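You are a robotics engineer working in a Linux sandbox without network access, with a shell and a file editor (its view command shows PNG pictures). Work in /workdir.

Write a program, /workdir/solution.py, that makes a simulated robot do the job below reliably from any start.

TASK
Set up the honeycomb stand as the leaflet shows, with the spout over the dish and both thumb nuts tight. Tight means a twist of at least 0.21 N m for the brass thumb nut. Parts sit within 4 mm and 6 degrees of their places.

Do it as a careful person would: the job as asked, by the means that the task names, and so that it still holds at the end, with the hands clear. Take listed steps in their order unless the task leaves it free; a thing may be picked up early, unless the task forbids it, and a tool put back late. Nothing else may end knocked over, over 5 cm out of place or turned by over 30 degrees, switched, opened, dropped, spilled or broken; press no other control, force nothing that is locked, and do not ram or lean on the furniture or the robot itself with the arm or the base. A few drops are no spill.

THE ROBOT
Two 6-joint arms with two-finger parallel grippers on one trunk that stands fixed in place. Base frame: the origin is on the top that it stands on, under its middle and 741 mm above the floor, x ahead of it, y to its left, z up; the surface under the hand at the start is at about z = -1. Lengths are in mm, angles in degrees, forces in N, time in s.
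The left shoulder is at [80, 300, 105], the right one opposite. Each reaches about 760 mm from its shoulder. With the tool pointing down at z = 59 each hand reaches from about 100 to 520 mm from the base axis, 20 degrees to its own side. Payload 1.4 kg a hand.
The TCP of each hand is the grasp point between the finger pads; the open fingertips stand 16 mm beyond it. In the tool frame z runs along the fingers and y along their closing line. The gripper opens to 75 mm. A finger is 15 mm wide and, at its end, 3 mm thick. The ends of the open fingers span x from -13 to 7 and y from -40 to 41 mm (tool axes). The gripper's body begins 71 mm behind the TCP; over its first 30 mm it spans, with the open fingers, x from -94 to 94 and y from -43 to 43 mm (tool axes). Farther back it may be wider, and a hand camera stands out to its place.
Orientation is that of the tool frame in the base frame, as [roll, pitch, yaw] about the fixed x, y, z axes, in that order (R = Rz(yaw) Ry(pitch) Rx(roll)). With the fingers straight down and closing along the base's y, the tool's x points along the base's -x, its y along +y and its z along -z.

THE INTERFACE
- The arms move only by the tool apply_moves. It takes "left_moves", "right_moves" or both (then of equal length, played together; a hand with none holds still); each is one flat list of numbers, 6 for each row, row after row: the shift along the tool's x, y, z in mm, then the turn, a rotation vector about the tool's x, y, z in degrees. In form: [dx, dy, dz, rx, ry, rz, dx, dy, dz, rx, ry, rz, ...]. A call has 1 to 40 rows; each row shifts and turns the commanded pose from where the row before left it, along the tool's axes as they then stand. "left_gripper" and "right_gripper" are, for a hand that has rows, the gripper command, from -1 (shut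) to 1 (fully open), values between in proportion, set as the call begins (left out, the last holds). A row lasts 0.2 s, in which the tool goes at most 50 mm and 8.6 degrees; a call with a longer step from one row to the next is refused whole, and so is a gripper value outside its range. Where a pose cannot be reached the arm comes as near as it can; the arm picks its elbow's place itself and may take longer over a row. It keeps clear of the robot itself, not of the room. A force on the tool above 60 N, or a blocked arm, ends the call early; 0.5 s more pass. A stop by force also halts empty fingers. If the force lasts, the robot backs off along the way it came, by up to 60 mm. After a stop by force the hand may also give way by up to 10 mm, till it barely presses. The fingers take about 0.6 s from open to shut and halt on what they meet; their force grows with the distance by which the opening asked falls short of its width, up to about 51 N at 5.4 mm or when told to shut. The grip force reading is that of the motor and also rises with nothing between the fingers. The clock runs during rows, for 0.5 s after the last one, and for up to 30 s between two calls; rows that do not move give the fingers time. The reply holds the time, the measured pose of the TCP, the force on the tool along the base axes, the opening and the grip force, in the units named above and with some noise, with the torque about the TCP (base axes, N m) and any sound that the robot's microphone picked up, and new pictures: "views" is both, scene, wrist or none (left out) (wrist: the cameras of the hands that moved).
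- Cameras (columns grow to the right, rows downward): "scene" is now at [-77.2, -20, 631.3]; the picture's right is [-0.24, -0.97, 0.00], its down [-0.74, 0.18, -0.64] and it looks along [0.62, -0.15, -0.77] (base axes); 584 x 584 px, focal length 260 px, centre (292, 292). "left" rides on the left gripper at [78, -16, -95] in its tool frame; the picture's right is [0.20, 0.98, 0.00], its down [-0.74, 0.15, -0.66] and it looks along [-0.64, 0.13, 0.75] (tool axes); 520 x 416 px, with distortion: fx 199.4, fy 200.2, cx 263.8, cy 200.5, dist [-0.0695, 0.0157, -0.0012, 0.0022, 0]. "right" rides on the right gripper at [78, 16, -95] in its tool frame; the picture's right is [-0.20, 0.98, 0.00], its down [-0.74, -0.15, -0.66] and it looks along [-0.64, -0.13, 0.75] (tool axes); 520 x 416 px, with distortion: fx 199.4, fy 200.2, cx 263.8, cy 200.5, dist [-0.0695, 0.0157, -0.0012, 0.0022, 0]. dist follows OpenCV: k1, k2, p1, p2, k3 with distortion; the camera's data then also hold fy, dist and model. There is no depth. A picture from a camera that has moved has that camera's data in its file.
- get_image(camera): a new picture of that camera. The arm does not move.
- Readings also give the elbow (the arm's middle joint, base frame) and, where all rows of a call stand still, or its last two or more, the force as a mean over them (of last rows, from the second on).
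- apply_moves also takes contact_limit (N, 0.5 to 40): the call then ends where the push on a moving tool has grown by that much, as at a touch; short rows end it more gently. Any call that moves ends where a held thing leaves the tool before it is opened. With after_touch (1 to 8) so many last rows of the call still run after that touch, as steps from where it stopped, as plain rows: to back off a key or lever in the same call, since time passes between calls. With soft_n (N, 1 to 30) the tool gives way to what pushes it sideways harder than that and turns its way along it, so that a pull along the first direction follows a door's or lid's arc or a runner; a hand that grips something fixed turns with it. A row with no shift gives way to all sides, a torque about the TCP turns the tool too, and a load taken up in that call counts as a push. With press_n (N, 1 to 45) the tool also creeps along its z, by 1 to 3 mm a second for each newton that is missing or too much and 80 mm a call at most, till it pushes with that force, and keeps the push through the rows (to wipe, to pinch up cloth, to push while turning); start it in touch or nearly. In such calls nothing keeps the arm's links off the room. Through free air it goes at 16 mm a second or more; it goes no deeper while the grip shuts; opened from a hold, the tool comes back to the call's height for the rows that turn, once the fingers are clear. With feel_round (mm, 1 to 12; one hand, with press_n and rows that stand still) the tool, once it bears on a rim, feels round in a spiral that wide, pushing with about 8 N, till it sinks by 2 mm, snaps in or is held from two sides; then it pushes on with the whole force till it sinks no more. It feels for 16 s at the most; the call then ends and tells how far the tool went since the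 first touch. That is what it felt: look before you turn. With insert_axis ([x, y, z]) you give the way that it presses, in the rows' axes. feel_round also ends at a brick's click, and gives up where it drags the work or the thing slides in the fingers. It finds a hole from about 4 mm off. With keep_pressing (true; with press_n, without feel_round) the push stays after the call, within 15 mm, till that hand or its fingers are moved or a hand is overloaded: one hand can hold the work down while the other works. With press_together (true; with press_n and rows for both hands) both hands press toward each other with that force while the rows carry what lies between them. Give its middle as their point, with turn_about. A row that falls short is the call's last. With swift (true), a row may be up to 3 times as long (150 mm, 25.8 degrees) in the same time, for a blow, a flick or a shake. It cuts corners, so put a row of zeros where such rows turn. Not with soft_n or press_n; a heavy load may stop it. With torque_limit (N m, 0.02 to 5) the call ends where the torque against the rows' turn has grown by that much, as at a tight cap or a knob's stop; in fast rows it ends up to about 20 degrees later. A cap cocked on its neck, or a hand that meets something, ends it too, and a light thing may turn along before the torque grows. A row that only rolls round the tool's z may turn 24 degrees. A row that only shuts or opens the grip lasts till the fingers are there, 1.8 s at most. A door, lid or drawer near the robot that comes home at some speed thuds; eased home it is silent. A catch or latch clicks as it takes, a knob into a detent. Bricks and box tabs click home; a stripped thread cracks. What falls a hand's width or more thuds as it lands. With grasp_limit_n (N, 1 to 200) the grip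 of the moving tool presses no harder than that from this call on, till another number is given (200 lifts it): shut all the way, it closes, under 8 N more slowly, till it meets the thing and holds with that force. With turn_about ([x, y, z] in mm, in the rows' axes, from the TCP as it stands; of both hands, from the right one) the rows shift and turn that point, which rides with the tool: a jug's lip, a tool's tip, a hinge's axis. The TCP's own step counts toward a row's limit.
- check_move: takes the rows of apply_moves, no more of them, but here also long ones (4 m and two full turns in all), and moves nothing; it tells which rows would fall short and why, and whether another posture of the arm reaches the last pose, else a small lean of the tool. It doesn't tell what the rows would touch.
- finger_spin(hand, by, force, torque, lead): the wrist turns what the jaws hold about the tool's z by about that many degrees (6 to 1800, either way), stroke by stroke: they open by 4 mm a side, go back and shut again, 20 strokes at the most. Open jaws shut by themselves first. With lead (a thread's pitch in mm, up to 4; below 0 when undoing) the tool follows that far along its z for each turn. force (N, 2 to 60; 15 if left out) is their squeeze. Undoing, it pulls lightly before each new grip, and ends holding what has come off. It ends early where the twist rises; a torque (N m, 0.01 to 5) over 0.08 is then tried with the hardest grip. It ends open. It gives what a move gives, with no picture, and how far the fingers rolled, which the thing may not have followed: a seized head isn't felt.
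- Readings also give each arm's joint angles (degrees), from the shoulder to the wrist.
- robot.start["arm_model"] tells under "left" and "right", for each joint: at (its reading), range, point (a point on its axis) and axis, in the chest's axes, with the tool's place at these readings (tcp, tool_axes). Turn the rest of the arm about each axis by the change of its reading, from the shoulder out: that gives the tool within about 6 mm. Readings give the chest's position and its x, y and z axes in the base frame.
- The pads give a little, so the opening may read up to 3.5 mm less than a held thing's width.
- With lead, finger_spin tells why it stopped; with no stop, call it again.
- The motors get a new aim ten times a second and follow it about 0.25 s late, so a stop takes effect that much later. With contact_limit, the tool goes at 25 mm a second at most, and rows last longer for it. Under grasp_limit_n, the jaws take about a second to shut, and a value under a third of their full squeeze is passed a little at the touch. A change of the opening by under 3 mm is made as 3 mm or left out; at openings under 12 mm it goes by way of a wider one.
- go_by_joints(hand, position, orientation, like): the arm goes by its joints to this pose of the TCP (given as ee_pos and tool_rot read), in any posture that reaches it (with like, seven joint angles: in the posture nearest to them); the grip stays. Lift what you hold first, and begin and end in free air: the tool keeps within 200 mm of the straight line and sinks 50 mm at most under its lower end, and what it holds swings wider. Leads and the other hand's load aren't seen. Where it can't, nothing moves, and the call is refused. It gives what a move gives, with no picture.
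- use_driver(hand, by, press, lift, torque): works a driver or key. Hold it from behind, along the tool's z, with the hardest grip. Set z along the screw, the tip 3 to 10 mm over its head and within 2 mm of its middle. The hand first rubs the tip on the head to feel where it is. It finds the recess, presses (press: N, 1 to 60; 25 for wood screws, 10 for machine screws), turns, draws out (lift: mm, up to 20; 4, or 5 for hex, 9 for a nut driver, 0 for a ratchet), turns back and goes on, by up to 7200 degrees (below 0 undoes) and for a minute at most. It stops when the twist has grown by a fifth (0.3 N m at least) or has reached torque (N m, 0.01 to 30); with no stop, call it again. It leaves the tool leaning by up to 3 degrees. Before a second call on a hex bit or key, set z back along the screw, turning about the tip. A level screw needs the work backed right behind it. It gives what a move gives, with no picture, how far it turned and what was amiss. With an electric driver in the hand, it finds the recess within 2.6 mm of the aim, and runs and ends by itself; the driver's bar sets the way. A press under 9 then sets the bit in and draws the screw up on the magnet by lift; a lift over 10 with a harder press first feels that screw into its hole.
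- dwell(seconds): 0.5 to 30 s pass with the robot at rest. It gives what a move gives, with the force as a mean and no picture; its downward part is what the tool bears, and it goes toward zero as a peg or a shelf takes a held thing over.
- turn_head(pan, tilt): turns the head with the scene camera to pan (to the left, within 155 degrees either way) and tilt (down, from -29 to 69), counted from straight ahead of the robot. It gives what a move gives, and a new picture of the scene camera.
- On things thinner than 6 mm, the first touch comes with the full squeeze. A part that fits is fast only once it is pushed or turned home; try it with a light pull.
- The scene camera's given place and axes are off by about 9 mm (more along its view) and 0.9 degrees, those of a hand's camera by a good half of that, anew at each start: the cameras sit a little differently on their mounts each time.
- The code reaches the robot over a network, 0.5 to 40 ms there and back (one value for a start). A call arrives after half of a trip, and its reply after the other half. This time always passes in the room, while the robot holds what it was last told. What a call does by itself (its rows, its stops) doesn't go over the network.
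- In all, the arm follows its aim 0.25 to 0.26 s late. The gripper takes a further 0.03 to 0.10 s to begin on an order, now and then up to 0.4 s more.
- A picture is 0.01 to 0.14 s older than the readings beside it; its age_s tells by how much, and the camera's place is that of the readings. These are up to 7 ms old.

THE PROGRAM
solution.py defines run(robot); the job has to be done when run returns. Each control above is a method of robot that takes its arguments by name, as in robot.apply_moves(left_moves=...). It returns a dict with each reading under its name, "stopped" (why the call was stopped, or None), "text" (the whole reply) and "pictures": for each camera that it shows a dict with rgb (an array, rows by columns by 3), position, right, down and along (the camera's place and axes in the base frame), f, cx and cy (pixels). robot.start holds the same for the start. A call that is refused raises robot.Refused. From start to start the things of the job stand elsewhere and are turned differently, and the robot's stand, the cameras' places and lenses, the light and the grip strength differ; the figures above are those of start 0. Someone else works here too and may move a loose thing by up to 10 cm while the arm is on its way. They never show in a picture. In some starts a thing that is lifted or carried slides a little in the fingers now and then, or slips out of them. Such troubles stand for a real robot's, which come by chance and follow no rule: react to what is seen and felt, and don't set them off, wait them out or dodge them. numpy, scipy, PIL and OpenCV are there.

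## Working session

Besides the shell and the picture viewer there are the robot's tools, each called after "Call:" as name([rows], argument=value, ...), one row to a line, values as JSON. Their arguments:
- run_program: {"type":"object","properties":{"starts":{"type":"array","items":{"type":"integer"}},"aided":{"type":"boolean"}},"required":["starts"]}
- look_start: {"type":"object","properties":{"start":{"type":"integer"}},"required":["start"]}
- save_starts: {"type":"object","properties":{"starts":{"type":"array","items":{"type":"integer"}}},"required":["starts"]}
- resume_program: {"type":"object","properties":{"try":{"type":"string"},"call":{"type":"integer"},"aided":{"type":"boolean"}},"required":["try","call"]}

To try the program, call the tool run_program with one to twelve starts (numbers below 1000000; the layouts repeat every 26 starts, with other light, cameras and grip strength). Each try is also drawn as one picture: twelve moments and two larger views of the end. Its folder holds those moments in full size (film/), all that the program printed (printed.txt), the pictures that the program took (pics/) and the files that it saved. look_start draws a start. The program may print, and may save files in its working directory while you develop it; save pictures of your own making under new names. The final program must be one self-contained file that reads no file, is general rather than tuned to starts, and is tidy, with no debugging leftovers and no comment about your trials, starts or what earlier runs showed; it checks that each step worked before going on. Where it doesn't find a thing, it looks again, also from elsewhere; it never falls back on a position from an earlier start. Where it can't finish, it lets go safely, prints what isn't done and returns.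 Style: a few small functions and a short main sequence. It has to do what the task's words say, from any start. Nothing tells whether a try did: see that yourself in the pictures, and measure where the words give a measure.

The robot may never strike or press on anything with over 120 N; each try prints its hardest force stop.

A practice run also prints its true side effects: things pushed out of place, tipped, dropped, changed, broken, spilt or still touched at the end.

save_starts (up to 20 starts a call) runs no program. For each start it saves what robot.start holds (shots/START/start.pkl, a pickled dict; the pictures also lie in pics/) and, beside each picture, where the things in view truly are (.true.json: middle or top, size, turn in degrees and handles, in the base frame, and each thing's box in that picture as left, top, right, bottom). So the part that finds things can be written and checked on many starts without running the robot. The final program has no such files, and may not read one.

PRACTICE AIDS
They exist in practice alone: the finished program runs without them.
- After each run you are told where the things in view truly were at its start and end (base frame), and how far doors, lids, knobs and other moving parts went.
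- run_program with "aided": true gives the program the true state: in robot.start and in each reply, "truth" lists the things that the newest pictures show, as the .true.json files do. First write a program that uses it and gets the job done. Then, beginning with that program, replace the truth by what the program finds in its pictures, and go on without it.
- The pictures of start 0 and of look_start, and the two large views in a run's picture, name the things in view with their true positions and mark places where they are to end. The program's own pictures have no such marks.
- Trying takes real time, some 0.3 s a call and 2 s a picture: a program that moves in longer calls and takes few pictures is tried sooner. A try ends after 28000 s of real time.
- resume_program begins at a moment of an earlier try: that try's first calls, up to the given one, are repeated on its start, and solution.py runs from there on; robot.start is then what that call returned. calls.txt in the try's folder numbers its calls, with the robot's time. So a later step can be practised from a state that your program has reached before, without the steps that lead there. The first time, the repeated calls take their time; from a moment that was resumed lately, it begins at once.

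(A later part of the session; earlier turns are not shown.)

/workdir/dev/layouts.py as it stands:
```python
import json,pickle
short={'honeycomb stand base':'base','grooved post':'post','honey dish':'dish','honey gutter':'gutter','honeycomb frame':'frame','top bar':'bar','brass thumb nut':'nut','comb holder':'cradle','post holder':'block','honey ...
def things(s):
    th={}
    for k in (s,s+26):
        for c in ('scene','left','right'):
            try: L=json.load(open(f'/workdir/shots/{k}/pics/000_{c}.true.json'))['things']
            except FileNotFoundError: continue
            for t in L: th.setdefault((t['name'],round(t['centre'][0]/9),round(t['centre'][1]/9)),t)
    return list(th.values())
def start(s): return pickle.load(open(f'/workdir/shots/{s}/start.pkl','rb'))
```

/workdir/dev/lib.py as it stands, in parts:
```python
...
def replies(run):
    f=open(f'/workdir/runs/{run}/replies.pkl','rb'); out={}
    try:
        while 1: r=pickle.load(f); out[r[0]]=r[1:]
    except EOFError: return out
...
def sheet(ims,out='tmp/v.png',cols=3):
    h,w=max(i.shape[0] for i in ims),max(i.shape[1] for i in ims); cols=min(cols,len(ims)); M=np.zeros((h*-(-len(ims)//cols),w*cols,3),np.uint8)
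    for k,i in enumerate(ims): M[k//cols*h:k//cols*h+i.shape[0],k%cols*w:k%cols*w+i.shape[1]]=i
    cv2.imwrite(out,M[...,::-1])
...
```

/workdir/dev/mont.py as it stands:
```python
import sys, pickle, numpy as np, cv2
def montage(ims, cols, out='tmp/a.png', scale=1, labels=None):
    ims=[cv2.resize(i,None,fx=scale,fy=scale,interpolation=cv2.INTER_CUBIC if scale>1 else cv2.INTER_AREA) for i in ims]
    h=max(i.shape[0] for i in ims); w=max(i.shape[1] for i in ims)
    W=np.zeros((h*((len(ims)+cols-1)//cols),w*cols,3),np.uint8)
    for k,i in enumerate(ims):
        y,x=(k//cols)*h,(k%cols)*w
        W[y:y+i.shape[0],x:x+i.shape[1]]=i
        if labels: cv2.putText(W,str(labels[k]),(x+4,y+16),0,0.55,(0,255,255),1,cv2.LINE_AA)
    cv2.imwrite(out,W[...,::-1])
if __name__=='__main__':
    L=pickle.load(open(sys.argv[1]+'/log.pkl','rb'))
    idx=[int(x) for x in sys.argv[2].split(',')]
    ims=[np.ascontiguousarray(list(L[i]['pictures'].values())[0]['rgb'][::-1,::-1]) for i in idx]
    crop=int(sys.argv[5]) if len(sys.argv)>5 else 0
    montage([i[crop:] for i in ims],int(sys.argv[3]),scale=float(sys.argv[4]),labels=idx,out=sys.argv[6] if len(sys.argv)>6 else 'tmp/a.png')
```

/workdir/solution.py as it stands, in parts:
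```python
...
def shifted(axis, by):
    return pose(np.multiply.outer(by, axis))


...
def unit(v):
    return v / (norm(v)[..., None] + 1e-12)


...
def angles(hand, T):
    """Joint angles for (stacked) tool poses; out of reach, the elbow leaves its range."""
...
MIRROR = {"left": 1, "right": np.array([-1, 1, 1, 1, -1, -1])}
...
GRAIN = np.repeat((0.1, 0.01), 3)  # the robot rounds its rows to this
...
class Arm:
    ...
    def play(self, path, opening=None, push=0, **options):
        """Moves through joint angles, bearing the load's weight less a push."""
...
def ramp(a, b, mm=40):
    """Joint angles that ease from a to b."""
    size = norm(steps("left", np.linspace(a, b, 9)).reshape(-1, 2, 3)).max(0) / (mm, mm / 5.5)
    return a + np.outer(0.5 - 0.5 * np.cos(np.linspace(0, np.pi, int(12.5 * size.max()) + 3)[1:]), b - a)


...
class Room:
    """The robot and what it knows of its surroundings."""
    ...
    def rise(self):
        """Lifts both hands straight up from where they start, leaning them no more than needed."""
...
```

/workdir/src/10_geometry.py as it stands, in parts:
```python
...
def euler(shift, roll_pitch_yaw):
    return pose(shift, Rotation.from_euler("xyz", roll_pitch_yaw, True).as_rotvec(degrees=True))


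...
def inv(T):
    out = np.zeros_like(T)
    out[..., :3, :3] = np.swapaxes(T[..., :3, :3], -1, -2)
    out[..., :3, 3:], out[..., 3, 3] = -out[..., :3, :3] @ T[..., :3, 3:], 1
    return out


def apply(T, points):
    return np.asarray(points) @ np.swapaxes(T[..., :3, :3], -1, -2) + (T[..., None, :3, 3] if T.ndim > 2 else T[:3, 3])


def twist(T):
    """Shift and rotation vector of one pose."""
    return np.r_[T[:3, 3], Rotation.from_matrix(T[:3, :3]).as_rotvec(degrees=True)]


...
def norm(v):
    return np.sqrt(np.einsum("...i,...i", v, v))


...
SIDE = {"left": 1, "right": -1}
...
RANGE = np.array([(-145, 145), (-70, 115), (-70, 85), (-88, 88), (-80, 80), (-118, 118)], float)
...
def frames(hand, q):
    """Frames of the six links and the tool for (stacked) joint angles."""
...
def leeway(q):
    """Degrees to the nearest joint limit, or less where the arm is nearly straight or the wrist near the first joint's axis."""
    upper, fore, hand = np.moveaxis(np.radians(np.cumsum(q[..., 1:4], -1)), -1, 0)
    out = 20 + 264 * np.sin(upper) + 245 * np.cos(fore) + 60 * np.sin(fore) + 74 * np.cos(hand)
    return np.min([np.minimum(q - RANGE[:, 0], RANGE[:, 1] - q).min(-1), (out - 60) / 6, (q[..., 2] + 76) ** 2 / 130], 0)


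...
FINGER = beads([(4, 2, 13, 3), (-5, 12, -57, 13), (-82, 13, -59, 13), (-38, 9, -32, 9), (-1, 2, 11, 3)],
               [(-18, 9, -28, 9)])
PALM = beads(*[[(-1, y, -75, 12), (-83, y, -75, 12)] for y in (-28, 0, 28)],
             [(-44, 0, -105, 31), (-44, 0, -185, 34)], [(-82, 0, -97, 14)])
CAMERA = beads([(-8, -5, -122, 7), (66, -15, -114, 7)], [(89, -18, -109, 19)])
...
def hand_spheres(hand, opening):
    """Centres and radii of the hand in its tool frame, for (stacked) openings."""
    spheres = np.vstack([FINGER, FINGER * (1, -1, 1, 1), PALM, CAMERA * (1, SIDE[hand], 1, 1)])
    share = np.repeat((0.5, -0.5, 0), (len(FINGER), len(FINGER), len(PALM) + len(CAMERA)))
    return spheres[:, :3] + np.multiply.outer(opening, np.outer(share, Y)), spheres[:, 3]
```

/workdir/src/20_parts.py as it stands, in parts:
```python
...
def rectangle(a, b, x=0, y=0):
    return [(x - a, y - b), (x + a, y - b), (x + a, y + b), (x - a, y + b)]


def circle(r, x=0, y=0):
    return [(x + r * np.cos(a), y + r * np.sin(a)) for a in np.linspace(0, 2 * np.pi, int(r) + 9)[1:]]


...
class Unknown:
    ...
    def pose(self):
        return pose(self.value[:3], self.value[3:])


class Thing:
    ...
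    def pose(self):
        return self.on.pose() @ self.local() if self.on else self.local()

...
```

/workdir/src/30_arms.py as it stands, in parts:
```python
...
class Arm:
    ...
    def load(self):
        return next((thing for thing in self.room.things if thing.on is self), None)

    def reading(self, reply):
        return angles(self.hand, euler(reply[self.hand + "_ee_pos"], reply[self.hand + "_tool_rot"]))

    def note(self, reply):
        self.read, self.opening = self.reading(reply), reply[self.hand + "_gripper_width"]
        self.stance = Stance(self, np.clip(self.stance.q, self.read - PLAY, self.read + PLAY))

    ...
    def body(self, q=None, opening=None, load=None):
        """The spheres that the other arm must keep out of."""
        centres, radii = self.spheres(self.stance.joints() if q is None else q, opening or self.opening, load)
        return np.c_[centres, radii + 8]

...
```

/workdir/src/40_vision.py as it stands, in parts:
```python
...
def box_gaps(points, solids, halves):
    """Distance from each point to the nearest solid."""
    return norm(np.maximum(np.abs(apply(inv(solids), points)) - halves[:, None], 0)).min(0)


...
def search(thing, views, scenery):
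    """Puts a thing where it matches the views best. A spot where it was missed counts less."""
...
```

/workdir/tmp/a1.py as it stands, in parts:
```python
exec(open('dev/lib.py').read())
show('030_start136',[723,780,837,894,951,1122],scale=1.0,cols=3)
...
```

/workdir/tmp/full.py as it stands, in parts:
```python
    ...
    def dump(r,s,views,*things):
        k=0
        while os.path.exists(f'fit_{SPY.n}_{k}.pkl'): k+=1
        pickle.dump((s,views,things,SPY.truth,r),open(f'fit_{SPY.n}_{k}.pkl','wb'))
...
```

View /workdir/runs/030_start151/film.png

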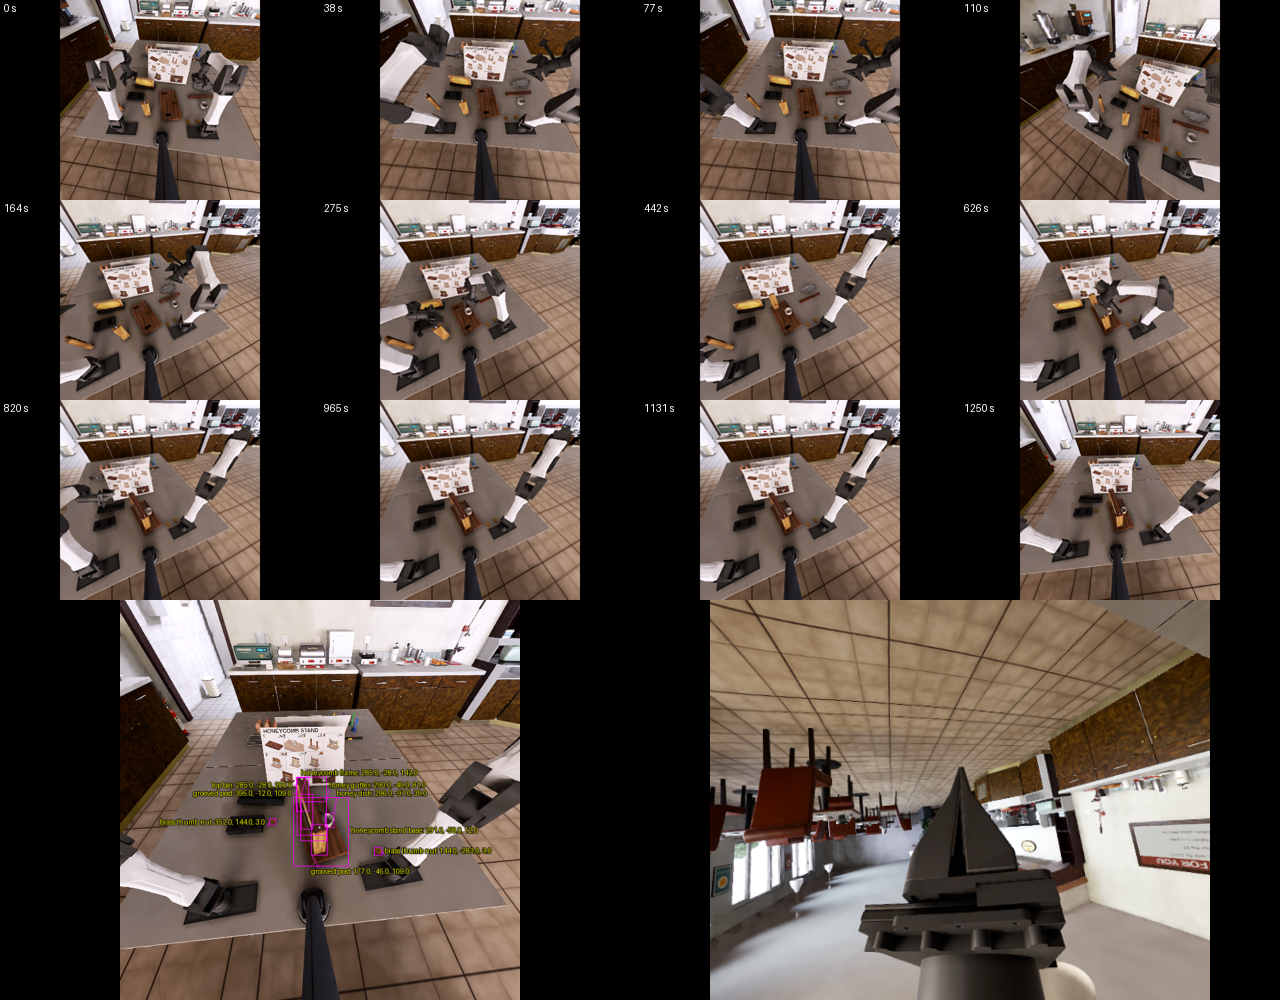

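```bash
cd /workdir && cat > tmp/body.py <<'E'
exec(open('dev/lib.py').read())
import re
ev=[];ok=[]
for d in sorted(glob.glob('runs/*/replies.pkl')):
    run=d.split('/')[1]
    try: R=replies(run)
    except Exception as e: print(run,e); continue
    for n,(name,kw,r) in R.items():
        m=re.search(r"(left|right) hand out of reach.*?row \d+: the arm would meet (the robot's body|the other arm|[a-z ']+); short by ([\d.]+) mm",r['text'])
        if m:
            h=m[1]; T=euler(r[h+'_ee_pos'],r[h+'_tool_rot']); ev.append((run,n,h,m[2],T,{k:euler(r[k+'_ee_pos'],r[k+'_tool_rot']) for k in SIDE},r[h+'_gripper_width']))
        elif 'left_ee_pos' in r:
            for h in SIDE:
                if h+'_moves' in kw: ok.append((run,n,h,euler(r[h+'_ee_pos'],r[h+'_tool_rot']),r[h+'_gripper_width']))
pickle.dump((ev,ok),open('tmp/body.pkl','wb'))
for run,n,h,why,T,_,w in ev: print(run,n,h,why,T[:3,3].round(),T[:3,2].round(2),T[:3,0].round(2),round(w))
E
python3 tmp/body.py
```

```text
013_start14 81 right the other arm [178. 345.  98.] [ 0.08  0.98 -0.17] [-0.04 -0.17 -0.98] 46
013_start2 82 right the other arm [ 75. 136. 187.] [ 0.21  0.5  -0.84] [-0.35 -0.77 -0.54] 46
021_start2 88 right the other arm [ 78. 135. 187.] [ 0.22  0.49 -0.84] [-0.36 -0.77 -0.54] 46
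023_start4 61 left the robot's body [31. 93. 30.] [-0.48  0.   -0.88] [-0.87  0.13  0.48] 75
023_start4 72 left the robot's body [32. 92. 27.] [-0.47  0.   -0.88] [-0.88  0.13  0.47] 75
023_start4 83 left the robot's body [31. 92. 31.] [-0.47  0.01 -0.88] [-0.87  0.14  0.47] 75
023_start4 94 left the robot's body [33. 92. 30.] [-0.48  0.01 -0.88] [-0.87  0.14  0.47] 75
023_start4 105 left the robot's body [34. 92. 30.] [-0.47  0.02 -0.88] [-0.87  0.15  0.46] 75
023_start4 116 left the robot's body [32. 93. 29.] [-0.47  0.01 -0.88] [-0.87  0.14  0.47] 75
023_start4 127 left the robot's body [33. 92. 32.] [-0.47  0.01 -0.88] [-0.87  0.15  0.47] 75
024_start13 199 left the robot's body [  99. -160.   74.] [ 0.4  -0.33 -0.85] [-0.77  0.39 -0.51] 26
025_start11 319 left the robot's body [ 114. -186.   30.] [-0.32 -0.61 -0.72] [ 0.27  0.68 -0.69] 52
025_start14 76 right the other arm [100.  88. 331.] [ 0.6   0.68 -0.42] [-0.79  0.57 -0.22] 75
025_start24 193 right the robot's body [ 203. -259.   47.] [ 0.39  0.67 -0.63] [-0.27 -0.57 -0.78] 26
025_start24 197 right the robot's body [ 199. -262.   50.] [ 0.39  0.67 -0.63] [-0.27 -0.57 -0.78] 40
025_start24 315 right the robot's body [ 135. -137.   32.] [ 0.55  0.37 -0.75] [-0.64 -0.39 -0.66] 60
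025_start24 710 left the robot's body [141. 192.  27.] [ 0.19  0.24 -0.95] [0.62 0.73 0.31] 52
027_start23 62 right the robot's body [ 135. -426.   29.] [ 0.3   0.37 -0.88] [0.6  0.65 0.48] 75
027_start76 288 right the robot's body [ 136. -136.   32.] [ 0.55  0.37 -0.75] [-0.65 -0.39 -0.66] 60
028_start102 393 right the robot's body [ 134. -138.   34.] [ 0.55  0.37 -0.75] [-0.64 -0.4  -0.66] 60
028_start102 800 right the robot's body [135. 192.  50.] [ 0.43  0.41 -0.8 ] [-0.6  -0.53 -0.59] 52
028_start99 353 left the robot's body [ 109. -184.   77.] [ 0.41 -0.51 -0.76] [-0.55  0.53 -0.65] 51
028_start99 358 left the robot's body [ 123. -189.   74.] [ 0.39 -0.44 -0.81] [-0.59  0.55 -0.59] 52
028_start99 363 right the robot's body [  93. -167.   71.] [ 0.53 -0.   -0.85] [-0.83  0.19 -0.52] 52
029_start118 151 left the robot's body [189. 323.  83.] [ 0.16  0.72 -0.68] [0.04 0.68 0.73] 46
030_start128 341 right the robot's body [ 135. -138.   32.] [ 0.55  0.36 -0.75] [-0.64 -0.39 -0.66] 60
030_start136 1140 right the other arm [161. -53.  16.] [ 0.1  -0.41 -0.91] [ 0.31 -0.85  0.42] 41
030_start146 368 left the robot's body [121. 138.  45.] [ 0.43 -0.47 -0.77] [-0.55  0.54 -0.64] 26
030_start146 378 left the robot's body [138. 117.  45.] [ 0.43 -0.47 -0.77] [-0.55  0.54 -0.63] 26
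030_start151 312 left the robot's body [ 123. -191.   73.] [ 0.41 -0.47 -0.78] [-0.66  0.44 -0.61] 52
030_start151 317 right the robot's body [ 104. -173.   68.] [ 0.42 -0.16 -0.89] [-0.8   0.39 -0.45] 52
030_start151 325 right the robot's body [ 164. -220.   62.] [-0.22  0.45 -0.86] [ 0.49 -0.71 -0.5 ] 52
030_start151 337 left the robot's body [ 132. -192.   27.] [ 0.19 -0.62 -0.76] [-0.25  0.72 -0.65] 52
030_start151 345 left the robot's body [ 117. -191.   75.] [ 0.62 -0.33 -0.72] [-0.64  0.31 -0.7 ] 52
030_start151 350 right the robot's body [ 114. -175.   70.] [ 0.57 -0.05 -0.82] [-0.78  0.25 -0.57] 52
030_start151 358 right the robot's body [ 166. -223.   60.] [-0.23  0.43 -0.87] [ 0.5  -0.72 -0.48] 52
030_start151 366 right the robot's body [ 111. -176.   70.] [ 0.48 -0.03 -0.88] [-0.86  0.18 -0.48] 52
030_start151 374 right the robot's body [ 162. -215.   60.] [-0.24  0.46 -0.86] [ 0.48 -0.71 -0.51] 52
030_start151 382 left the robot's body [ 121. -189.   71.] [ 0.39 -0.41 -0.82] [-0.64  0.52 -0.56] 52
030_start151 387 right the robot's body [ 112. -168.   68.] [ 0.44 -0.13 -0.89] [-0.81  0.36 -0.46] 52
030_start151 398 left the robot's body [ 132. -188.   35.] [ 0.01 -0.58 -0.81] [-0.06  0.81 -0.58] 52
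030_start151 406 right the robot's body [ 163. -217.   57.] [-0.23  0.46 -0.86] [ 0.44 -0.74 -0.51] 52
```

```bash
cd /workdir && cat > tmp/body2.py <<'E'
exec(open('dev/lib.py').read())
ev,ok=pickle.load(open('tmp/body.pkl','rb'))
nf,npm,nc=len(FINGER),len(PALM),len(CAMERA)
def g(h,T,w,H):
    c,r=hand_spheres(h,w); p=apply(T,c)
    d=box_gaps(p,pose([(60,300,H/2),(60,-300,H/2)]),np.array([(40,104,H/2)]*2))-r
    return [d[:2*nf].min(),d[2*nf:-nc].min(),d[-nc:].min()]
for run,n,h,why,T,_,w in ev:
    if 'body' in why and abs(T[1,3])>100: print(run,n,h,np.round(g(h,T,w,12)),np.round(g(h,T,w,64)),np.round(g(h,T,w,80)))
print('ok')
L=[(min(g(h,T,w,64)),run,n,h,np.round(g(h,T,w,12)),np.round(g(h,T,w,64))) for run,n,h,T,w in ok if T[0,3]<300 and T[2,3]<200]
for l in sorted(L,key=lambda l:l[0])[:25]: print(*l[1:])
E
python3 tmp/body2.py
```

```text
024_start13 199 left [ 51. 122. 131.] [16. 73. 98.] [13. 59. 91.]
025_start11 319 left [ 14.  87. 136.] [  9.  50. 104.] [ 9. 38. 96.]
025_start24 193 right [82. 84. 21.] [51. 46.  2.] [48. 39.  2.]
025_start24 197 right [76. 84. 22.] [43. 44. -2.] [38. 37. -2.]
025_start24 315 right [51. 65. 26.] [20. 15. -7.] [17.  3. -7.]
025_start24 710 left [ 12.  69. 127.] [-8. 21. 77.] [-13.   7.  63.]
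027_start23 62 right [  8.  74. 135.] [-7. 33. 93.] [-7. 23. 81.]
027_start76 288 right [52. 65. 26.] [21. 16. -8.] [18.  4. -8.]
028_start102 393 right [53. 68. 29.] [20. 17. -7.] [17.  4. -7.]
028_start102 800 right [29. 88. 91.] [-2. 37. 66.] [-9. 22. 64.]
028_start99 353 left [ 51. 116. 119.] [-1. 66. 92.] [-4. 52. 87.]
028_start99 358 left [ 48. 114. 116.] [ 3. 63. 84.] [-6. 48. 78.]
028_start99 363 right [ 40. 109. 117.] [-4. 57. 82.] [-6. 41. 74.]
029_start118 151 left [ 50.  63. 154.] [ 28.  35. 108.] [28. 34. 96.]
030_start128 341 right [52. 66. 27.] [20. 16. -8.] [17.  3. -8.]
030_start146 368 left [57. 79. 42.] [23. 28. -7.] [ 13.  13. -11.]
030_start146 378 left [77. 86. 42.] [ 45.  41. -10.] [ 39.  31. -19.]
030_start151 312 left [ 50. 113. 106.] [ 5. 62. 74.] [-4. 47. 68.]
030_start151 317 right [ 39. 111. 130.] [-4. 59. 95.] [-6. 43. 87.]
030_start151 325 right [ 50. 115. 134.] [ 28.  72. 107.] [ 22.  61. 102.]
030_start151 337 left [  5.  72. 117.] [-9. 32. 88.] [-9. 20. 79.]
030_start151 345 left [ 49. 106.  83.] [ 4. 54. 50.] [-6. 38. 45.]
030_start151 350 right [ 41. 105. 105.] [ 2. 53. 69.] [-7. 37. 62.]
030_start151 358 right [ 50. 115. 137.] [ 28.  72. 110.] [ 23.  61. 105.]
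030_start151 366 right [ 41. 110. 111.] [ 1. 58. 70.] [-5. 42. 60.]
030_start151 374 right [ 47. 113. 130.] [ 25.  69. 104.] [20. 58. 99.]
030_start151 382 left [ 45. 112. 112.] [ 0. 61. 78.] [-6. 45. 72.]
030_start151 387 right [ 39. 110. 127.] [-3. 59. 92.] [-6. 43. 84.]
030_start151 398 left [  9.  86. 136.] [ -5.  44. 100.] [-8. 31. 90.]
030_start151 406 right [ 46. 110. 126.] [ 26.  67. 100.] [21. 57. 95.]
ok
030_start146 380 left [77. 86. 42.] [ 45.  41. -10.]
030_start146 381 left [77. 86. 42.] [ 45.  41. -10.]
030_start146 391 left [67. 74. 42.] [ 44.  36. -10.]
030_start146 390 left [65. 74. 43.] [42. 36. -9.]
025_start24 712 left [ 11.  70. 127.] [-9. 22. 78.]
030_start151 336 left [  5.  72. 117.] [-9. 31. 88.]
030_start151 339 left [  4.  72. 117.] [-9. 32. 88.]
030_start151 340 left [  2.  73. 119.] [-9. 32. 89.]
025_start24 711 left [ 12.  69. 127.] [-8. 21. 77.]
027_start21 419 left [  4.  63. 113.] [-8. 26. 84.]
030_start146 371 left [57. 79. 42.] [23. 28. -7.]
027_start23 61 right [  8.  75. 136.] [-7. 34. 94.]
027_start23 64 right [  8.  74. 136.] [-7. 33. 93.]
027_start23 65 right [  8.  74. 136.] [-7. 33. 93.]
030_start146 370 left [57. 79. 42.] [23. 28. -7.]
025_start24 709 left [ 18.  77. 135.] [-7. 29. 85.]
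027_start21 418 left [  4.  71. 120.] [-6. 34. 91.]
030_start151 335 left [  8.  82. 127.] [-6. 42. 98.]
027_start19 166 right [110. 109.  40.] [74. 68. -6.]
027_start19 172 right [110. 109.  40.] [74. 68. -6.]
027_start19 176 right [110. 109.  40.] [74. 68. -6.]
030_start151 401 left [  9.  87. 136.] [ -6.  45. 101.]
027_start23 60 right [ 16.  85. 147.] [ -6.  43. 104.]
027_start76 296 right [30. 46. 15.] [ 5. -6. -4.]
027_start19 165 right [111. 110.  41.] [75. 69. -6.]
```

```bash
cd /workdir && cp solution.py tmp/sol_030.py && cat src/10_geometry.py > solution.py && cat >> solution.py <<'E'

import pickle,time
def run(robot):
    out=[]; t0=time.time(); rng=np.random.default_rng(int(abs(robot.start['left_ee_pos'][0]*1000+robot.start['left_ee_pos'][1]*10)))
    cur={h:euler(robot.start[h+'_ee_pos'],robot.start[h+'_tool_rot']) for h in SIDE}
    # park the left hand away, probe with the right
    while time.time()-t0<240:
        h='right'
        q=rng.uniform(*RANGE.T,(20000,6)); T=frames(h,q)[:,6]; p=T[:,:3,3]
        good=(leeway(q)>3)&(p[:,2]>5)&(p[:,2]<140)&(abs(p[:,0]-100)<130)&(abs(p[:,1]+300)<200)&(T[:,2,2]<-.3)
        T=T[good][:12]; rows=[]; c=cur[h]; used=[]; turn=0
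        for A in T:
            d=twist(inv(c)@A); turn+=norm(d[3:])
            if turn>700: break
            rows+=d.round(2).tolist(); c=A; used.append(A)
        t=time.time()
        try: r=robot.check_move(right_moves=rows)
        except robot.Refused as e: print('refused',e); continue
        out.append((h,np.array(used),r['text']))
        if len(out)<4: print(len(used),round(time.time()-t,1),r['text'],list(r))
    pickle.dump(out,open('probe.pkl','wb')); print(len(out))
E
python3 -c "import solution"
```

```text
(no output)
```

Call:
run_program(starts=[21], aided=true)

```text
start 21: the program ran to its end; ended at 11 s after 250 calls; force stops 0; side effects: none; picture: runs/031_start21/film.png
truly, at the start (base frame, mm): honeycomb stand base middle [291.0, -58.0, 12.0], turned 9.0 degrees; grooved post middle [182.0, 121.0, 100.0], turned 19.0 degrees; grooved post middle [222.0, 358.0, 100.0], turned -51.0 degrees; honey dish middle [285.0, -362.0, 12.0], turned 21.0 degrees; honey gutter middle [509.0, -430.0, 6.0], turned -79.0 degrees; honeycomb frame middle [505.0, 201.0, 51.0], turned -101.0 degrees; top bar middle [390.0, -370.0, 1.0], turned -85.0 degrees; brass thumb nut middle [144.0, -283.0, 3.0], turned -162.0 degrees; brass thumb nut middle [134.0, -202.0, 3.0], turned 34.0 degrees; post holder middle [353.0, 258.0, 9.0], turned -94.0 degrees; comb holder middle [505.0, 201.0, 6.0], turned -101.0 degrees; honeycomb stand leaflet middle [665.0, -44.0, 128.0], turned -96.0 degrees
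truly, at the end (base frame, mm): honeycomb stand base middle [291.0, -58.0, 12.0], turned 9.0 degrees; grooved post middle [182.0, 121.0, 100.0], turned 19.0 degrees; grooved post middle [222.0, 358.0, 100.0], turned -51.0 degrees; honey dish middle [285.0, -362.0, 12.0], turned 21.0 degrees; honey gutter middle [509.0, -430.0, 6.0], turned -79.0 degrees; honeycomb frame middle [505.0, 201.0, 51.0], turned -101.0 degrees; top bar middle [390.0, -370.0, 1.0], turned -85.0 degrees; brass thumb nut middle [144.0, -283.0, 3.0], turned -162.0 degrees; brass thumb nut middle [134.0, -202.0, 3.0], turned 34.0 degrees; post holder middle [353.0, 258.0, 9.0], turned -94.0 degrees; comb holder middle [505.0, 201.0, 6.0], turned -101.0 degrees; honeycomb stand leaflet middle [665.0, -44.0, 128.0], turned -96.0 degrees
5 1.6 right hand would fall short: row 2, 3, 4, 5 (row 2: the arm would meet the robot's body; short by 108.0 mm and 50.0 degrees; another posture of the arm reaches the last pose) ['stopped', 'text', 'right hand would fall short', 'truth', 'pictures']
5 0.6 right hand would fall short: row 1, 2, 3, 4, 5 (row 1: the arm would meet the robot's body; short by 77.0 mm and 14.0 degrees; no clear posture reaches the last pose from here) ['stopped', 'text', 'right hand would fall short', 'truth', 'pictures']
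7 1.0 right hand would fall short: row 3, 4, 5, 6, 7 (row 3: the arm would meet the robot's body; short by 99.0 mm and 118.0 degrees; another posture of the arm reaches the last pose) ['stopped', 'text', 'right hand would fall short', 'truth', 'pictures']
250
```

```bash
cd /workdir && cat src/[0-9]*.py > solution.py && cat >> solution.py <<'E'

import pickle,time,re
def run(robot):
    out=[]; t0=time.time(); rng=np.random.default_rng(int(abs(robot.start['left_ee_pos'][0]*1000+robot.start['left_ee_pos'][1]*10)))
    room=Room(robot); room.rise()
    for arm in room.arms: arm.play(ramp(arm.goal,arm.berth),52)
    for arm,w in zip(room.arms*2,(52,75,26,52)):
        arm.play(ramp(arm.goal,np.array([-30,0,-10,80,0,0.])*MIRROR[arm.hand]),w); t0=time.time(); h=arm.hand
        while time.time()-t0<220:
            q=rng.uniform(*RANGE.T,(20000,6)); T=frames(h,q)[:,6]; p=T[:,:3,3]
            c=np.array([(60,300,0),(60,-300,0),(60,300*SIDE[h],0),(0,0,0)])[rng.integers(4)]
            good=(leeway(q)>2)&(p[:,2]>5)&(p[:,2]<110)&(abs(p[:,0]-c[0]-40)<110)&(abs(p[:,1]-c[1])<(170 if c[1] else 110))&(T[:,2,2]<-.4)
            for A in T[good]:
                d=unit(unit((A[:3,3]-c)*(1,1,0))+rng.uniform(0,1.5)*Z+rng.normal(0,.3,3))
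                P=shifted(d,np.arange(100,-1,-10))@A; Q=angles(h,P)
                if leeway(Q).min()<2: continue
                cs,rs=hand_spheres(h,w)
                gp=lambda M:(box_gaps(apply(M,cs),pose([c+(0,0,40)]),np.array([(40,104 if c[1] else 40,40)]))-rs).min()
                if gp(P[0])<30 or gp(P[-1])>5: continue
                mid=angles(h,shifted(Z,100)@P[0]); mid=mid if leeway(mid)>2 else Q[0]-(0,15,10,0,0,0)
                path=np.vstack([frames(h,np.vstack([np.linspace(arm.aim,mid,8)[1:],np.linspace(mid,Q[0],3)[1:-1]]))[:,6],P])
                rows=[];cmd=arm.command
                for M in path:
                    rows+=((twist(inv(cmd)@M)/GRAIN).round()*GRAIN).tolist(); cmd=cmd@pose(rows[-6:-3],rows[-3:])
                try: r=robot.check_move(**{h+'_moves':rows})
                except robot.Refused as e: print('refused',e); break
                out.append((h,arm.opening,path,r['text']))
                if len(out)<6: print(r['text'])
                break
        arm.play(ramp(arm.goal,arm.berth))
    pickle.dump(out,open('probe.pkl','wb')); print(len(out))
E
python3 -c "import solution"
```

```text
(no output)
```

Call:
run_program(starts=[21,24], aided=true)

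```text
start 21: the program ran to its end; ended at 348 s after 5827 calls; force stops 0; side effects: none; picture: runs/032_start21/film.png
truly, at the start (base frame, mm): honeycomb stand base middle [291.0, -58.0, 12.0], turned 9.0 degrees; grooved post middle [182.0, 121.0, 100.0], turned 19.0 degrees; grooved post middle [222.0, 358.0, 100.0], turned -51.0 degrees; honey dish middle [285.0, -362.0, 12.0], turned 21.0 degrees; honey gutter middle [509.0, -430.0, 6.0], turned -79.0 degrees; honeycomb frame middle [505.0, 201.0, 51.0], turned -101.0 degrees; top bar middle [390.0, -370.0, 1.0], turned -85.0 degrees; brass thumb nut middle [144.0, -283.0, 3.0], turned -162.0 degrees; brass thumb nut middle [134.0, -202.0, 3.0], turned 34.0 degrees; post holder middle [353.0, 258.0, 9.0], turned -94.0 degrees; comb holder middle [505.0, 201.0, 6.0], turned -101.0 degrees; honeycomb stand leaflet middle [665.0, -44.0, 128.0], turned -96.0 degrees
truly, at the end (base frame, mm): honeycomb stand base middle [291.0, -58.0, 12.0], turned 9.0 degrees; grooved post middle [182.0, 121.0, 100.0], turned 19.0 degrees; grooved post middle [222.0, 358.0, 100.0], turned -51.0 degrees; honey dish middle [285.0, -362.0, 12.0], turned 21.0 degrees; honey gutter middle [509.0, -430.0, 6.0], turned -79.0 degrees; honeycomb frame middle [505.0, 201.0, 51.0], turned -101.0 degrees; top bar middle [390.0, -370.0, 1.0], turned -85.0 degrees; brass thumb nut middle [144.0, -283.0, 3.0], turned -162.0 degrees; brass thumb nut middle [134.0, -202.0, 3.0], turned 34.0 degrees
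left hand would fall short: row 9, 10, 11, 12, 13, 14, 15, 16, 17, 18, 19 (row 9: the arm would meet the robot's body; short by 15.0 mm and 3.0 degrees; no clear posture reaches the last pose from here)
left hand would fall short: row 18, 19 (row 18: the arm would meet the robot's body; short by 12.0 mm and 0.0 degrees; no clear posture reaches the last pose from here; it does with the tool turned by [-4.0, 12.0, -9.0] degrees about the base axes)
left hand would fall short: row 19 (row 19: the arm would meet the robot's body; short by 9.0 mm and 0.0 degrees; no clear posture reaches the last pose from here; it does with the tool turned by [-8.0, 28.0, 7.0] degrees about the base axes)
left hand would fall short: row 8, 9, 10, 11, 12, 13, 14, 15, 16, 17, 18, 19 (row 8: the arm would meet the robot's body; short by 36.0 mm and 12.0 degrees; no clear posture reaches the last pose from here; it does with the tool turned by [2.0, 26.0, -15.0] degrees about the base axes)
left hand would fall short: row 19 (row 19: the arm would meet the robot's body; short by 12.0 mm and 0.0 degrees; no clear posture reaches the last pose from here; it does with the tool turned by [12.0, -5.0, -7.0] degrees about the base axes)
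5813

start 24: the program ran to its end; ended at 255 s after 6228 calls; force stops 0; side effects: none; picture: runs/032_start24/film.png
truly, at the start (base frame, mm): honeycomb stand base middle [473.0, 82.0, 11.0], turned -145.0 degrees; grooved post middle [449.0, 426.0, 99.0], turned -174.0 degrees; grooved post middle [650.0, 73.0, 99.0], turned 122.0 degrees; honey dish middle [90.0, -54.0, 11.0], turned -161.0 degrees; honey gutter middle [268.0, -212.0, 5.0], turned 61.0 degrees; honeycomb frame middle [741.0, 260.0, 50.0], turned -144.0 degrees; top bar middle [200.0, -92.0, 0.0], turned -146.0 degrees; brass thumb nut middle [326.0, 213.0, 2.0], turned -41.0 degrees; brass thumb nut middle [150.0, 206.0, 2.0], turned 94.0 degrees; post holder middle [629.0, 344.0, 8.0], turned 40.0 degrees; honeycomb stand leaflet middle [664.0, -84.0, 127.0], turned -139.0 degrees; egg pan leaflet middle [735.0, -304.0, 127.0], turned 40.0 degrees; comb holder middle [741.0, 260.0, 5.0], turned -144.0 degrees; slotted bridge middle [666.0, -578.0, -1.0], turned 40.0 degrees
truly, at the end (base frame, mm): honeycomb stand base middle [473.0, 82.0, 11.0], turned -145.0 degrees; grooved post middle [449.0, 426.0, 99.0], turned -174.0 degrees; grooved post middle [650.0, 73.0, 99.0], turned 122.0 degrees; honey dish middle [90.0, -54.0, 11.0], turned -161.0 degrees; honey gutter middle [268.0, -212.0, 5.0], turned 61.0 degrees; honeycomb frame middle [741.0, 260.0, 50.0], turned -144.0 degrees; top bar middle [200.0, -92.0, 0.0], turned -146.0 degrees; brass thumb nut middle [326.0, 213.0, 2.0], turned -41.0 degrees; brass thumb nut middle [150.0, 206.0, 2.0], turned 94.0 degrees
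left hand would fall short: row 13, 14, 15, 16, 17, 18, 19 (row 13: the arm would meet the robot's body; short by 11.0 mm and 0.0 degrees; no clear posture reaches the last pose from here; it does with the tool turned by [20.0, 6.0, -21.0] degrees about the base axes)
left hand would fall short: row 17, 18, 19 (row 17: the arm would meet the robot's body; short by 10.0 mm and 0.0 degrees; another posture of the arm reaches the last pose)
left hand would fall short: row 18, 19 (row 18: the arm would meet the other arm; short by 6.0 mm and 0.0 degrees; no clear posture reaches the last pose from here)
left hand would fall short: row 17, 18, 19 (row 17: the arm would meet the robot's body; short by 10.0 mm and 0.0 degrees; no clear posture reaches the last pose from here)
every row is in reach
6214
```

```bash
cd /workdir && cat > tmp/body3.py <<'E'
exec(open('dev/lib.py').read())
import re,collections
from scipy.spatial import cKDTree
D=[];why=collections.Counter()
for s in (21,24):
    for h,w,path,text in pickle.load(open(f'runs/032_start{s}/probe.pkl','rb')):
        m=re.search(r"\(row (\d+): ([^;]*); short by ([\d.]+) mm",text)
        if not m: why['ok']+=1; D.append((h,w,path[-1],None,'ok')); continue
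        k=int(m[1]); why[m[2],k>9]+=1
        if k>9: D.append((h,w,path[k-2],path[k-1],m[2]))
print(why); pickle.dump(D,open('tmp/body3.pkl','wb'))
S=[]
for h,w,A,B,_ in D:
    c,r=hand_spheres(h,w); p=apply(A,c); p[:,1]=abs(p[:,1]); S.append(np.c_[p,r][:2*len(FINGER)])
S=np.vstack(S); S=S[S[:,3]<8]
ims=[]
for z in (5,15,25,35,45,55,65,75,85,100,120,140):
    P=np.stack(np.meshgrid(np.arange(-80,200,2),np.arange(-0,460,2),[z],indexing='ij'),-1).reshape(-1,3)
    d,i=cKDTree(S[:,:3]).query(P); d=(d-S[i,3]).reshape(140,230)
    im=cv2.resize(cv2.applyColorMap(np.uint8(np.clip(d*10,0,255)),cv2.COLORMAP_JET),None,fx=2,fy=2,interpolation=0)
    cv2.rectangle(im,(196,100),(404,180),(255,255,255)); cv2.circle(im,(0,80),52,(255,255,255)); cv2.putText(im,str(z),(100,20),0,.7,(255,255,255),2); ims.append(im[...,::-1])
sheet(ims,cols=3)
E
python3 tmp/body3.py
```

```text
Counter({("the arm would meet the robot's body", True): 7028, ("the arm would meet the robot's body", False): 2376, 'ok': 2092, ('the arm would meet the other arm', True): 438, ('the arm would meet the other arm', False): 93})
```

View /workdir/tmp/v.png

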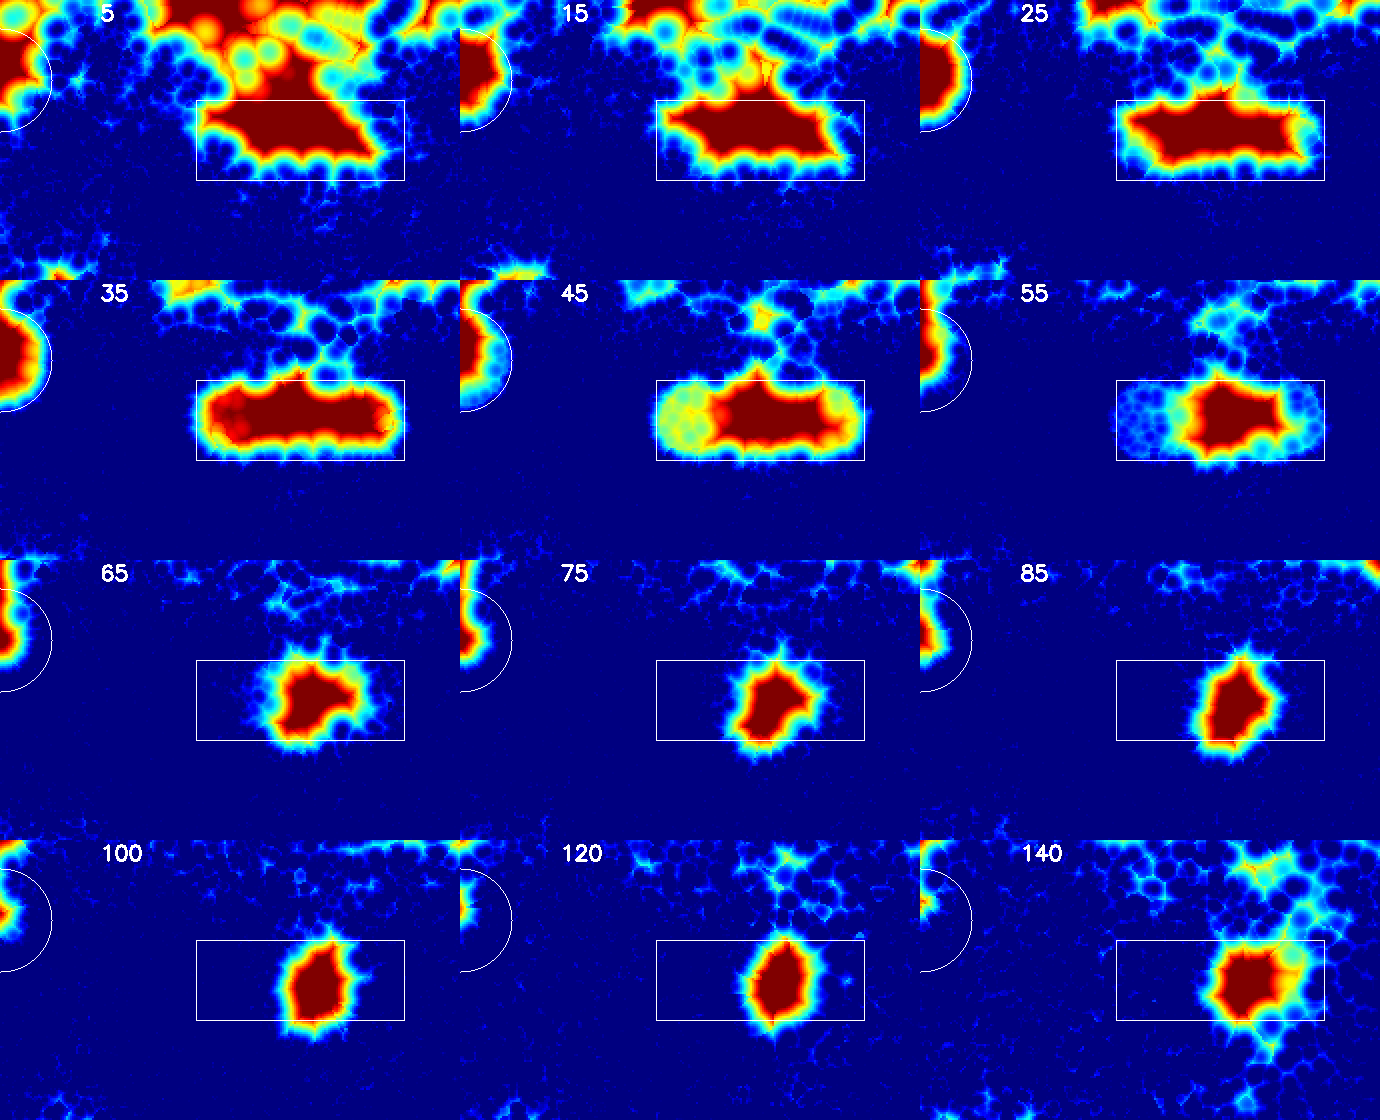

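```bash
cd /workdir && cat > tmp/body4.py <<'E'
exec(open('dev/lib.py').read())
from scipy.optimize import minimize
D=[d for d in pickle.load(open('tmp/body3.pkl','rb')) if abs(d[2][1,3])>135]
P=[(h,w,A,1) for h,w,A,B,y in D]+[(h,w,B,-1) for h,w,A,B,y in D if 'body' in y]
y=np.array([p[3] for p in P]); T=np.array([p[2] for p in P]); W=np.array([p[1] for p in P]); H=np.array([SIDE[p[0]] for p in P])
print(len(y),(y<0).sum())
# mirror everything to the left hand
M=np.diag([1,-1,1,1.]); T=np.where(H[:,None,None]>0,T,M@T@M)
def gap(c,r,b):
    p=apply(T,c) if c.ndim==2 else np.einsum('nij,nkj->nki',T[:,:3,:3],c)+T[:,None,:3,3]
    dy=np.maximum(abs(abs(p[...,1])-300)-b[2],0)
    return np.sqrt((p[...,0]-b[0])**2+dy**2+(p[...,2]-b[1])**2)-r-b[3]
for name,w in (('actual',W),('75',W*0+75),('52',W*0+52)):
    c,r=hand_spheres('left',w)
    f=lambda b:np.log1p(np.logaddexp(0,-y*gap(c,r,b).min(1)/3)).mean()
    o=minimize(f,[60,20,70,45],method='Powell'); g=gap(c,r,o.x).min(1)
    print(name,o.x,o.fun,'ok',np.percentile(g[y>0],[.5,2,10]),'fail',np.percentile(g[y<0],[50,80,90,98]))
E
python3 tmp/body4.py
```

```text
12125 5008
actual [61.5  37.98 65.92 45.27] 0.5844612292938671 ok [-19.17 -13.84  -3.37] fail [ 0.4  25.71 37.72 58.81]
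75 [60.29 32.88 58.67 46.96] 0.6368665011847701 ok [-21.74 -16.01  -6.62] fail [ 2.6  25.03 39.32 59.66]
52 [62.58 36.7  64.92 46.08] 0.6253398553000125 ok [-19.96 -14.81  -5.64] fail [ 2.25 25.52 37.95 58.71]
```

```bash
cd /workdir && cat >> tmp/body4.py <<'E'
other=T[:,1,3]<0
c,r=hand_spheres('left',W); g=gap(c,r,[60,36,66,45]).min(1)
for nm,s in (('other',other),('own',~other)):
  for w in (26,52,75):
    k=s&(abs(W-w)<3); print(nm,w,k.sum(),'ok',np.percentile(g[k&(y>0)],[.5,2,10]),'fail',np.percentile(g[k&(y<0)],[10,50,80,90,98]))
# carve the hand: the capsule's axis seen from the tool in OK poses
from scipy.spatial import cKDTree
ims=[]
for w in (26,52,75):
    k=(abs(W-w)<3)&(y>0)
    ax=np.array([(60,s*300+v,36) for s in (1,-1) for v in np.linspace(-66,66,14)])
    S=apply(inv(T[k]),ax).reshape(-1,3); tree=cKDTree(S)
    for plane in ('y0','yw','x0'):
        a,b=np.meshgrid(np.arange(-170,170,2),np.arange(-260,100,2))
        Pp=np.stack([a,0*a+(w/2+5 if plane=='yw' else 0),b] if plane!='x0' else [0*a,a,b],-1)
        d=tree.query(Pp.reshape(-1,3))[0].reshape(a.shape)-45
        im=cv2.resize(cv2.applyColorMap(np.uint8(np.clip(d*5+40,0,255)*(d>0)),cv2.COLORMAP_JET),None,fx=2,fy=2,interpolation=0)
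        cs,rs=hand_spheres('left',w)
        for p,q in zip(cs,rs): cv2.circle(im,(int(p[int(plane=='x0')]+170),int(p[2]+260)),int(q),(255,255,255))
        cv2.putText(im,f'{w} {plane}',(10,20),0,.7,(255,255,255),2); ims.append(im[...,::-1])
sheet(ims,cols=3)
E
sed -i 's/^for name,w in (.*/for name,w in ():/' tmp/body4.py; python3 tmp/body4.py
```

```text
12125 5008
other 26 715 ok [-17.12 -14.35  -4.5 ] fail [-13.24  -2.3    2.01   4.93  44.87]
other 52 1472 ok [-18.6  -14.92  -6.49] fail [-15.02  -1.99   2.58   5.17  41.16]
other 75 858 ok [-17.44 -13.78  -5.64] fail [-13.14  -1.87   2.03   4.02  55.02]
own 26 2031 ok [-14.65  -7.53   0.11] fail [-7.6   6.33 35.5  46.7  67.08]
own 52 4574 ok [-16.31 -10.06  -0.77] fail [-8.13  4.64 30.54 40.87 60.61]
own 75 2475 ok [-14.7   -9.42  -0.53] fail [-8.46  3.99 29.19 41.48 59.4 ]
```

View /workdir/tmp/v.png

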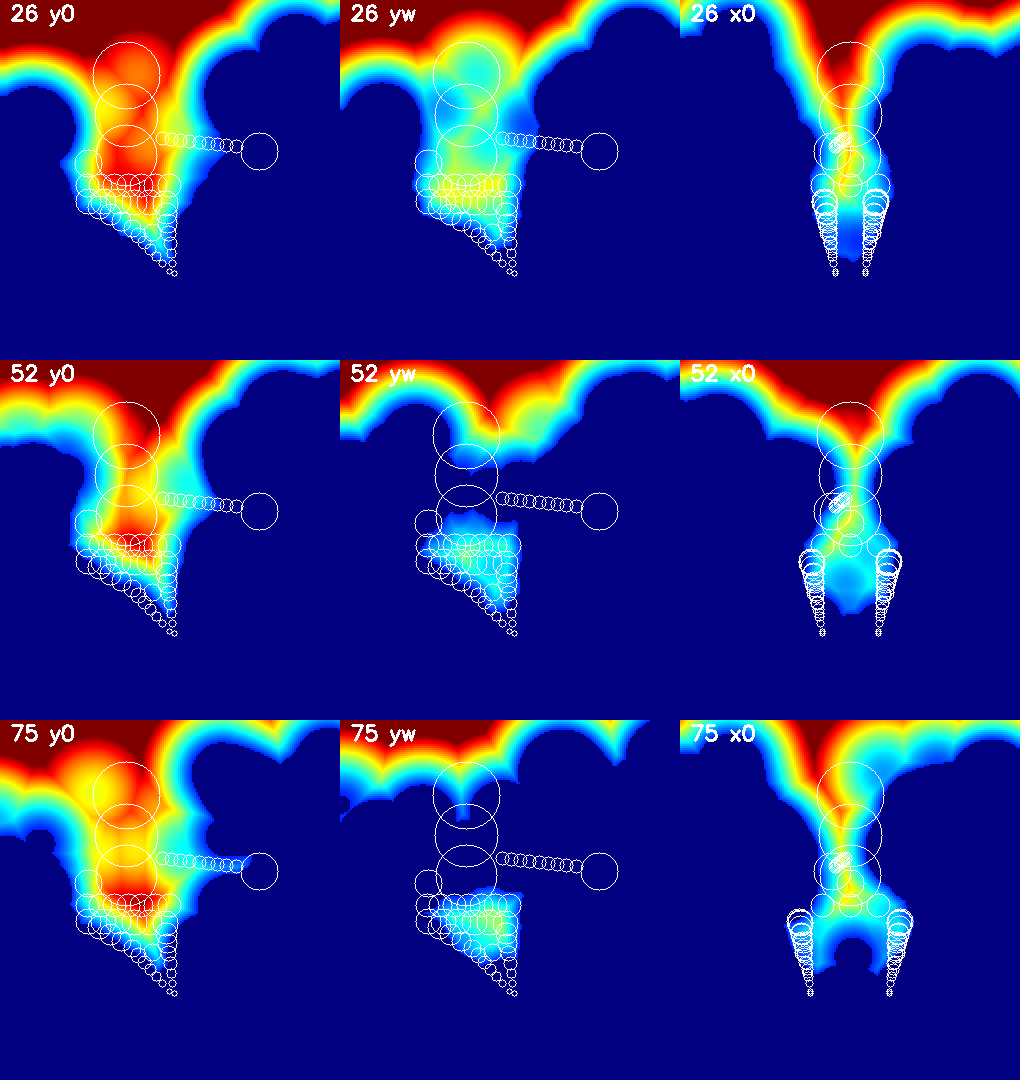

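```bash
cd /workdir && cat > tmp/body5.py <<'E'
exec(open('dev/lib.py').read())
from scipy.optimize import minimize
D=[d for d in pickle.load(open('tmp/body3.pkl','rb'))]
P=[(h,w,A,1) for h,w,A,B,y in D]+[(h,w,B,-1) for h,w,A,B,y in D if 'body' in y]
y=np.array([p[3] for p in P]); T=np.array([p[2] for p in P]); W=np.array([p[1] for p in P]); H=np.array([SIDE[p[0]] for p in P])
M=np.diag([1,-1,1,1.]); T=np.where(H[:,None,None]>0,T,M@T@M)
c,r=hand_spheres('left',W); p=np.einsum('nij,nkj->nki',T[:,:3,:3],c)+T[:,None,:3,3]
nf,nc=2*len(FINGER),len(CAMERA)
def gap(p,b):
    d=np.stack([abs(p[...,0]-b[0])-b[1],abs(abs(p[...,1])-300)-b[2],abs(p[...,2]-b[3])-b[4]],-1)
    g=norm(np.maximum(d,0))+np.minimum(d.max(-1),0)-r-b[5]
    g[:,-nc:]+=b[6]; g[:,nf:-nc]+=b[7]
    return g
k=T[:,1,3]<-135
if __name__=='__main__':
  for b0 in ([60,30,90,30,30,10,0,0],[60,10,70,30,10,30,0,0]):
    pk=p[k]; f=lambda b:np.log1p(np.logaddexp(0,-y[k]*gap(pk,b).min(1)/2)).mean()
    o=minimize(f,b0,method='Powell'); g=gap(pk,o.x).min(1)
    print(o.x,o.fun,'ok',np.percentile(g[y[k]>0],[.5,2,10]),'fail',np.percentile(g[y[k]<0],[50,80,90,95,98]))
E
python3 tmp/body5.py
```

```text
[58.45 22.15 92.03 11.69 30.63 18.77  7.61 -0.85] 0.2571199316995931 ok [-11.48  -3.95   0.07] fail [-2.76  1.9   4.53 13.48 42.34]
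[58.78 18.62 87.91 44.4  -9.45 26.79  7.47  0.86] 0.23998782495939697 ok [-4.72 -2.48  0.63] fail [-2.83  1.47  4.19 15.71 42.14]
```

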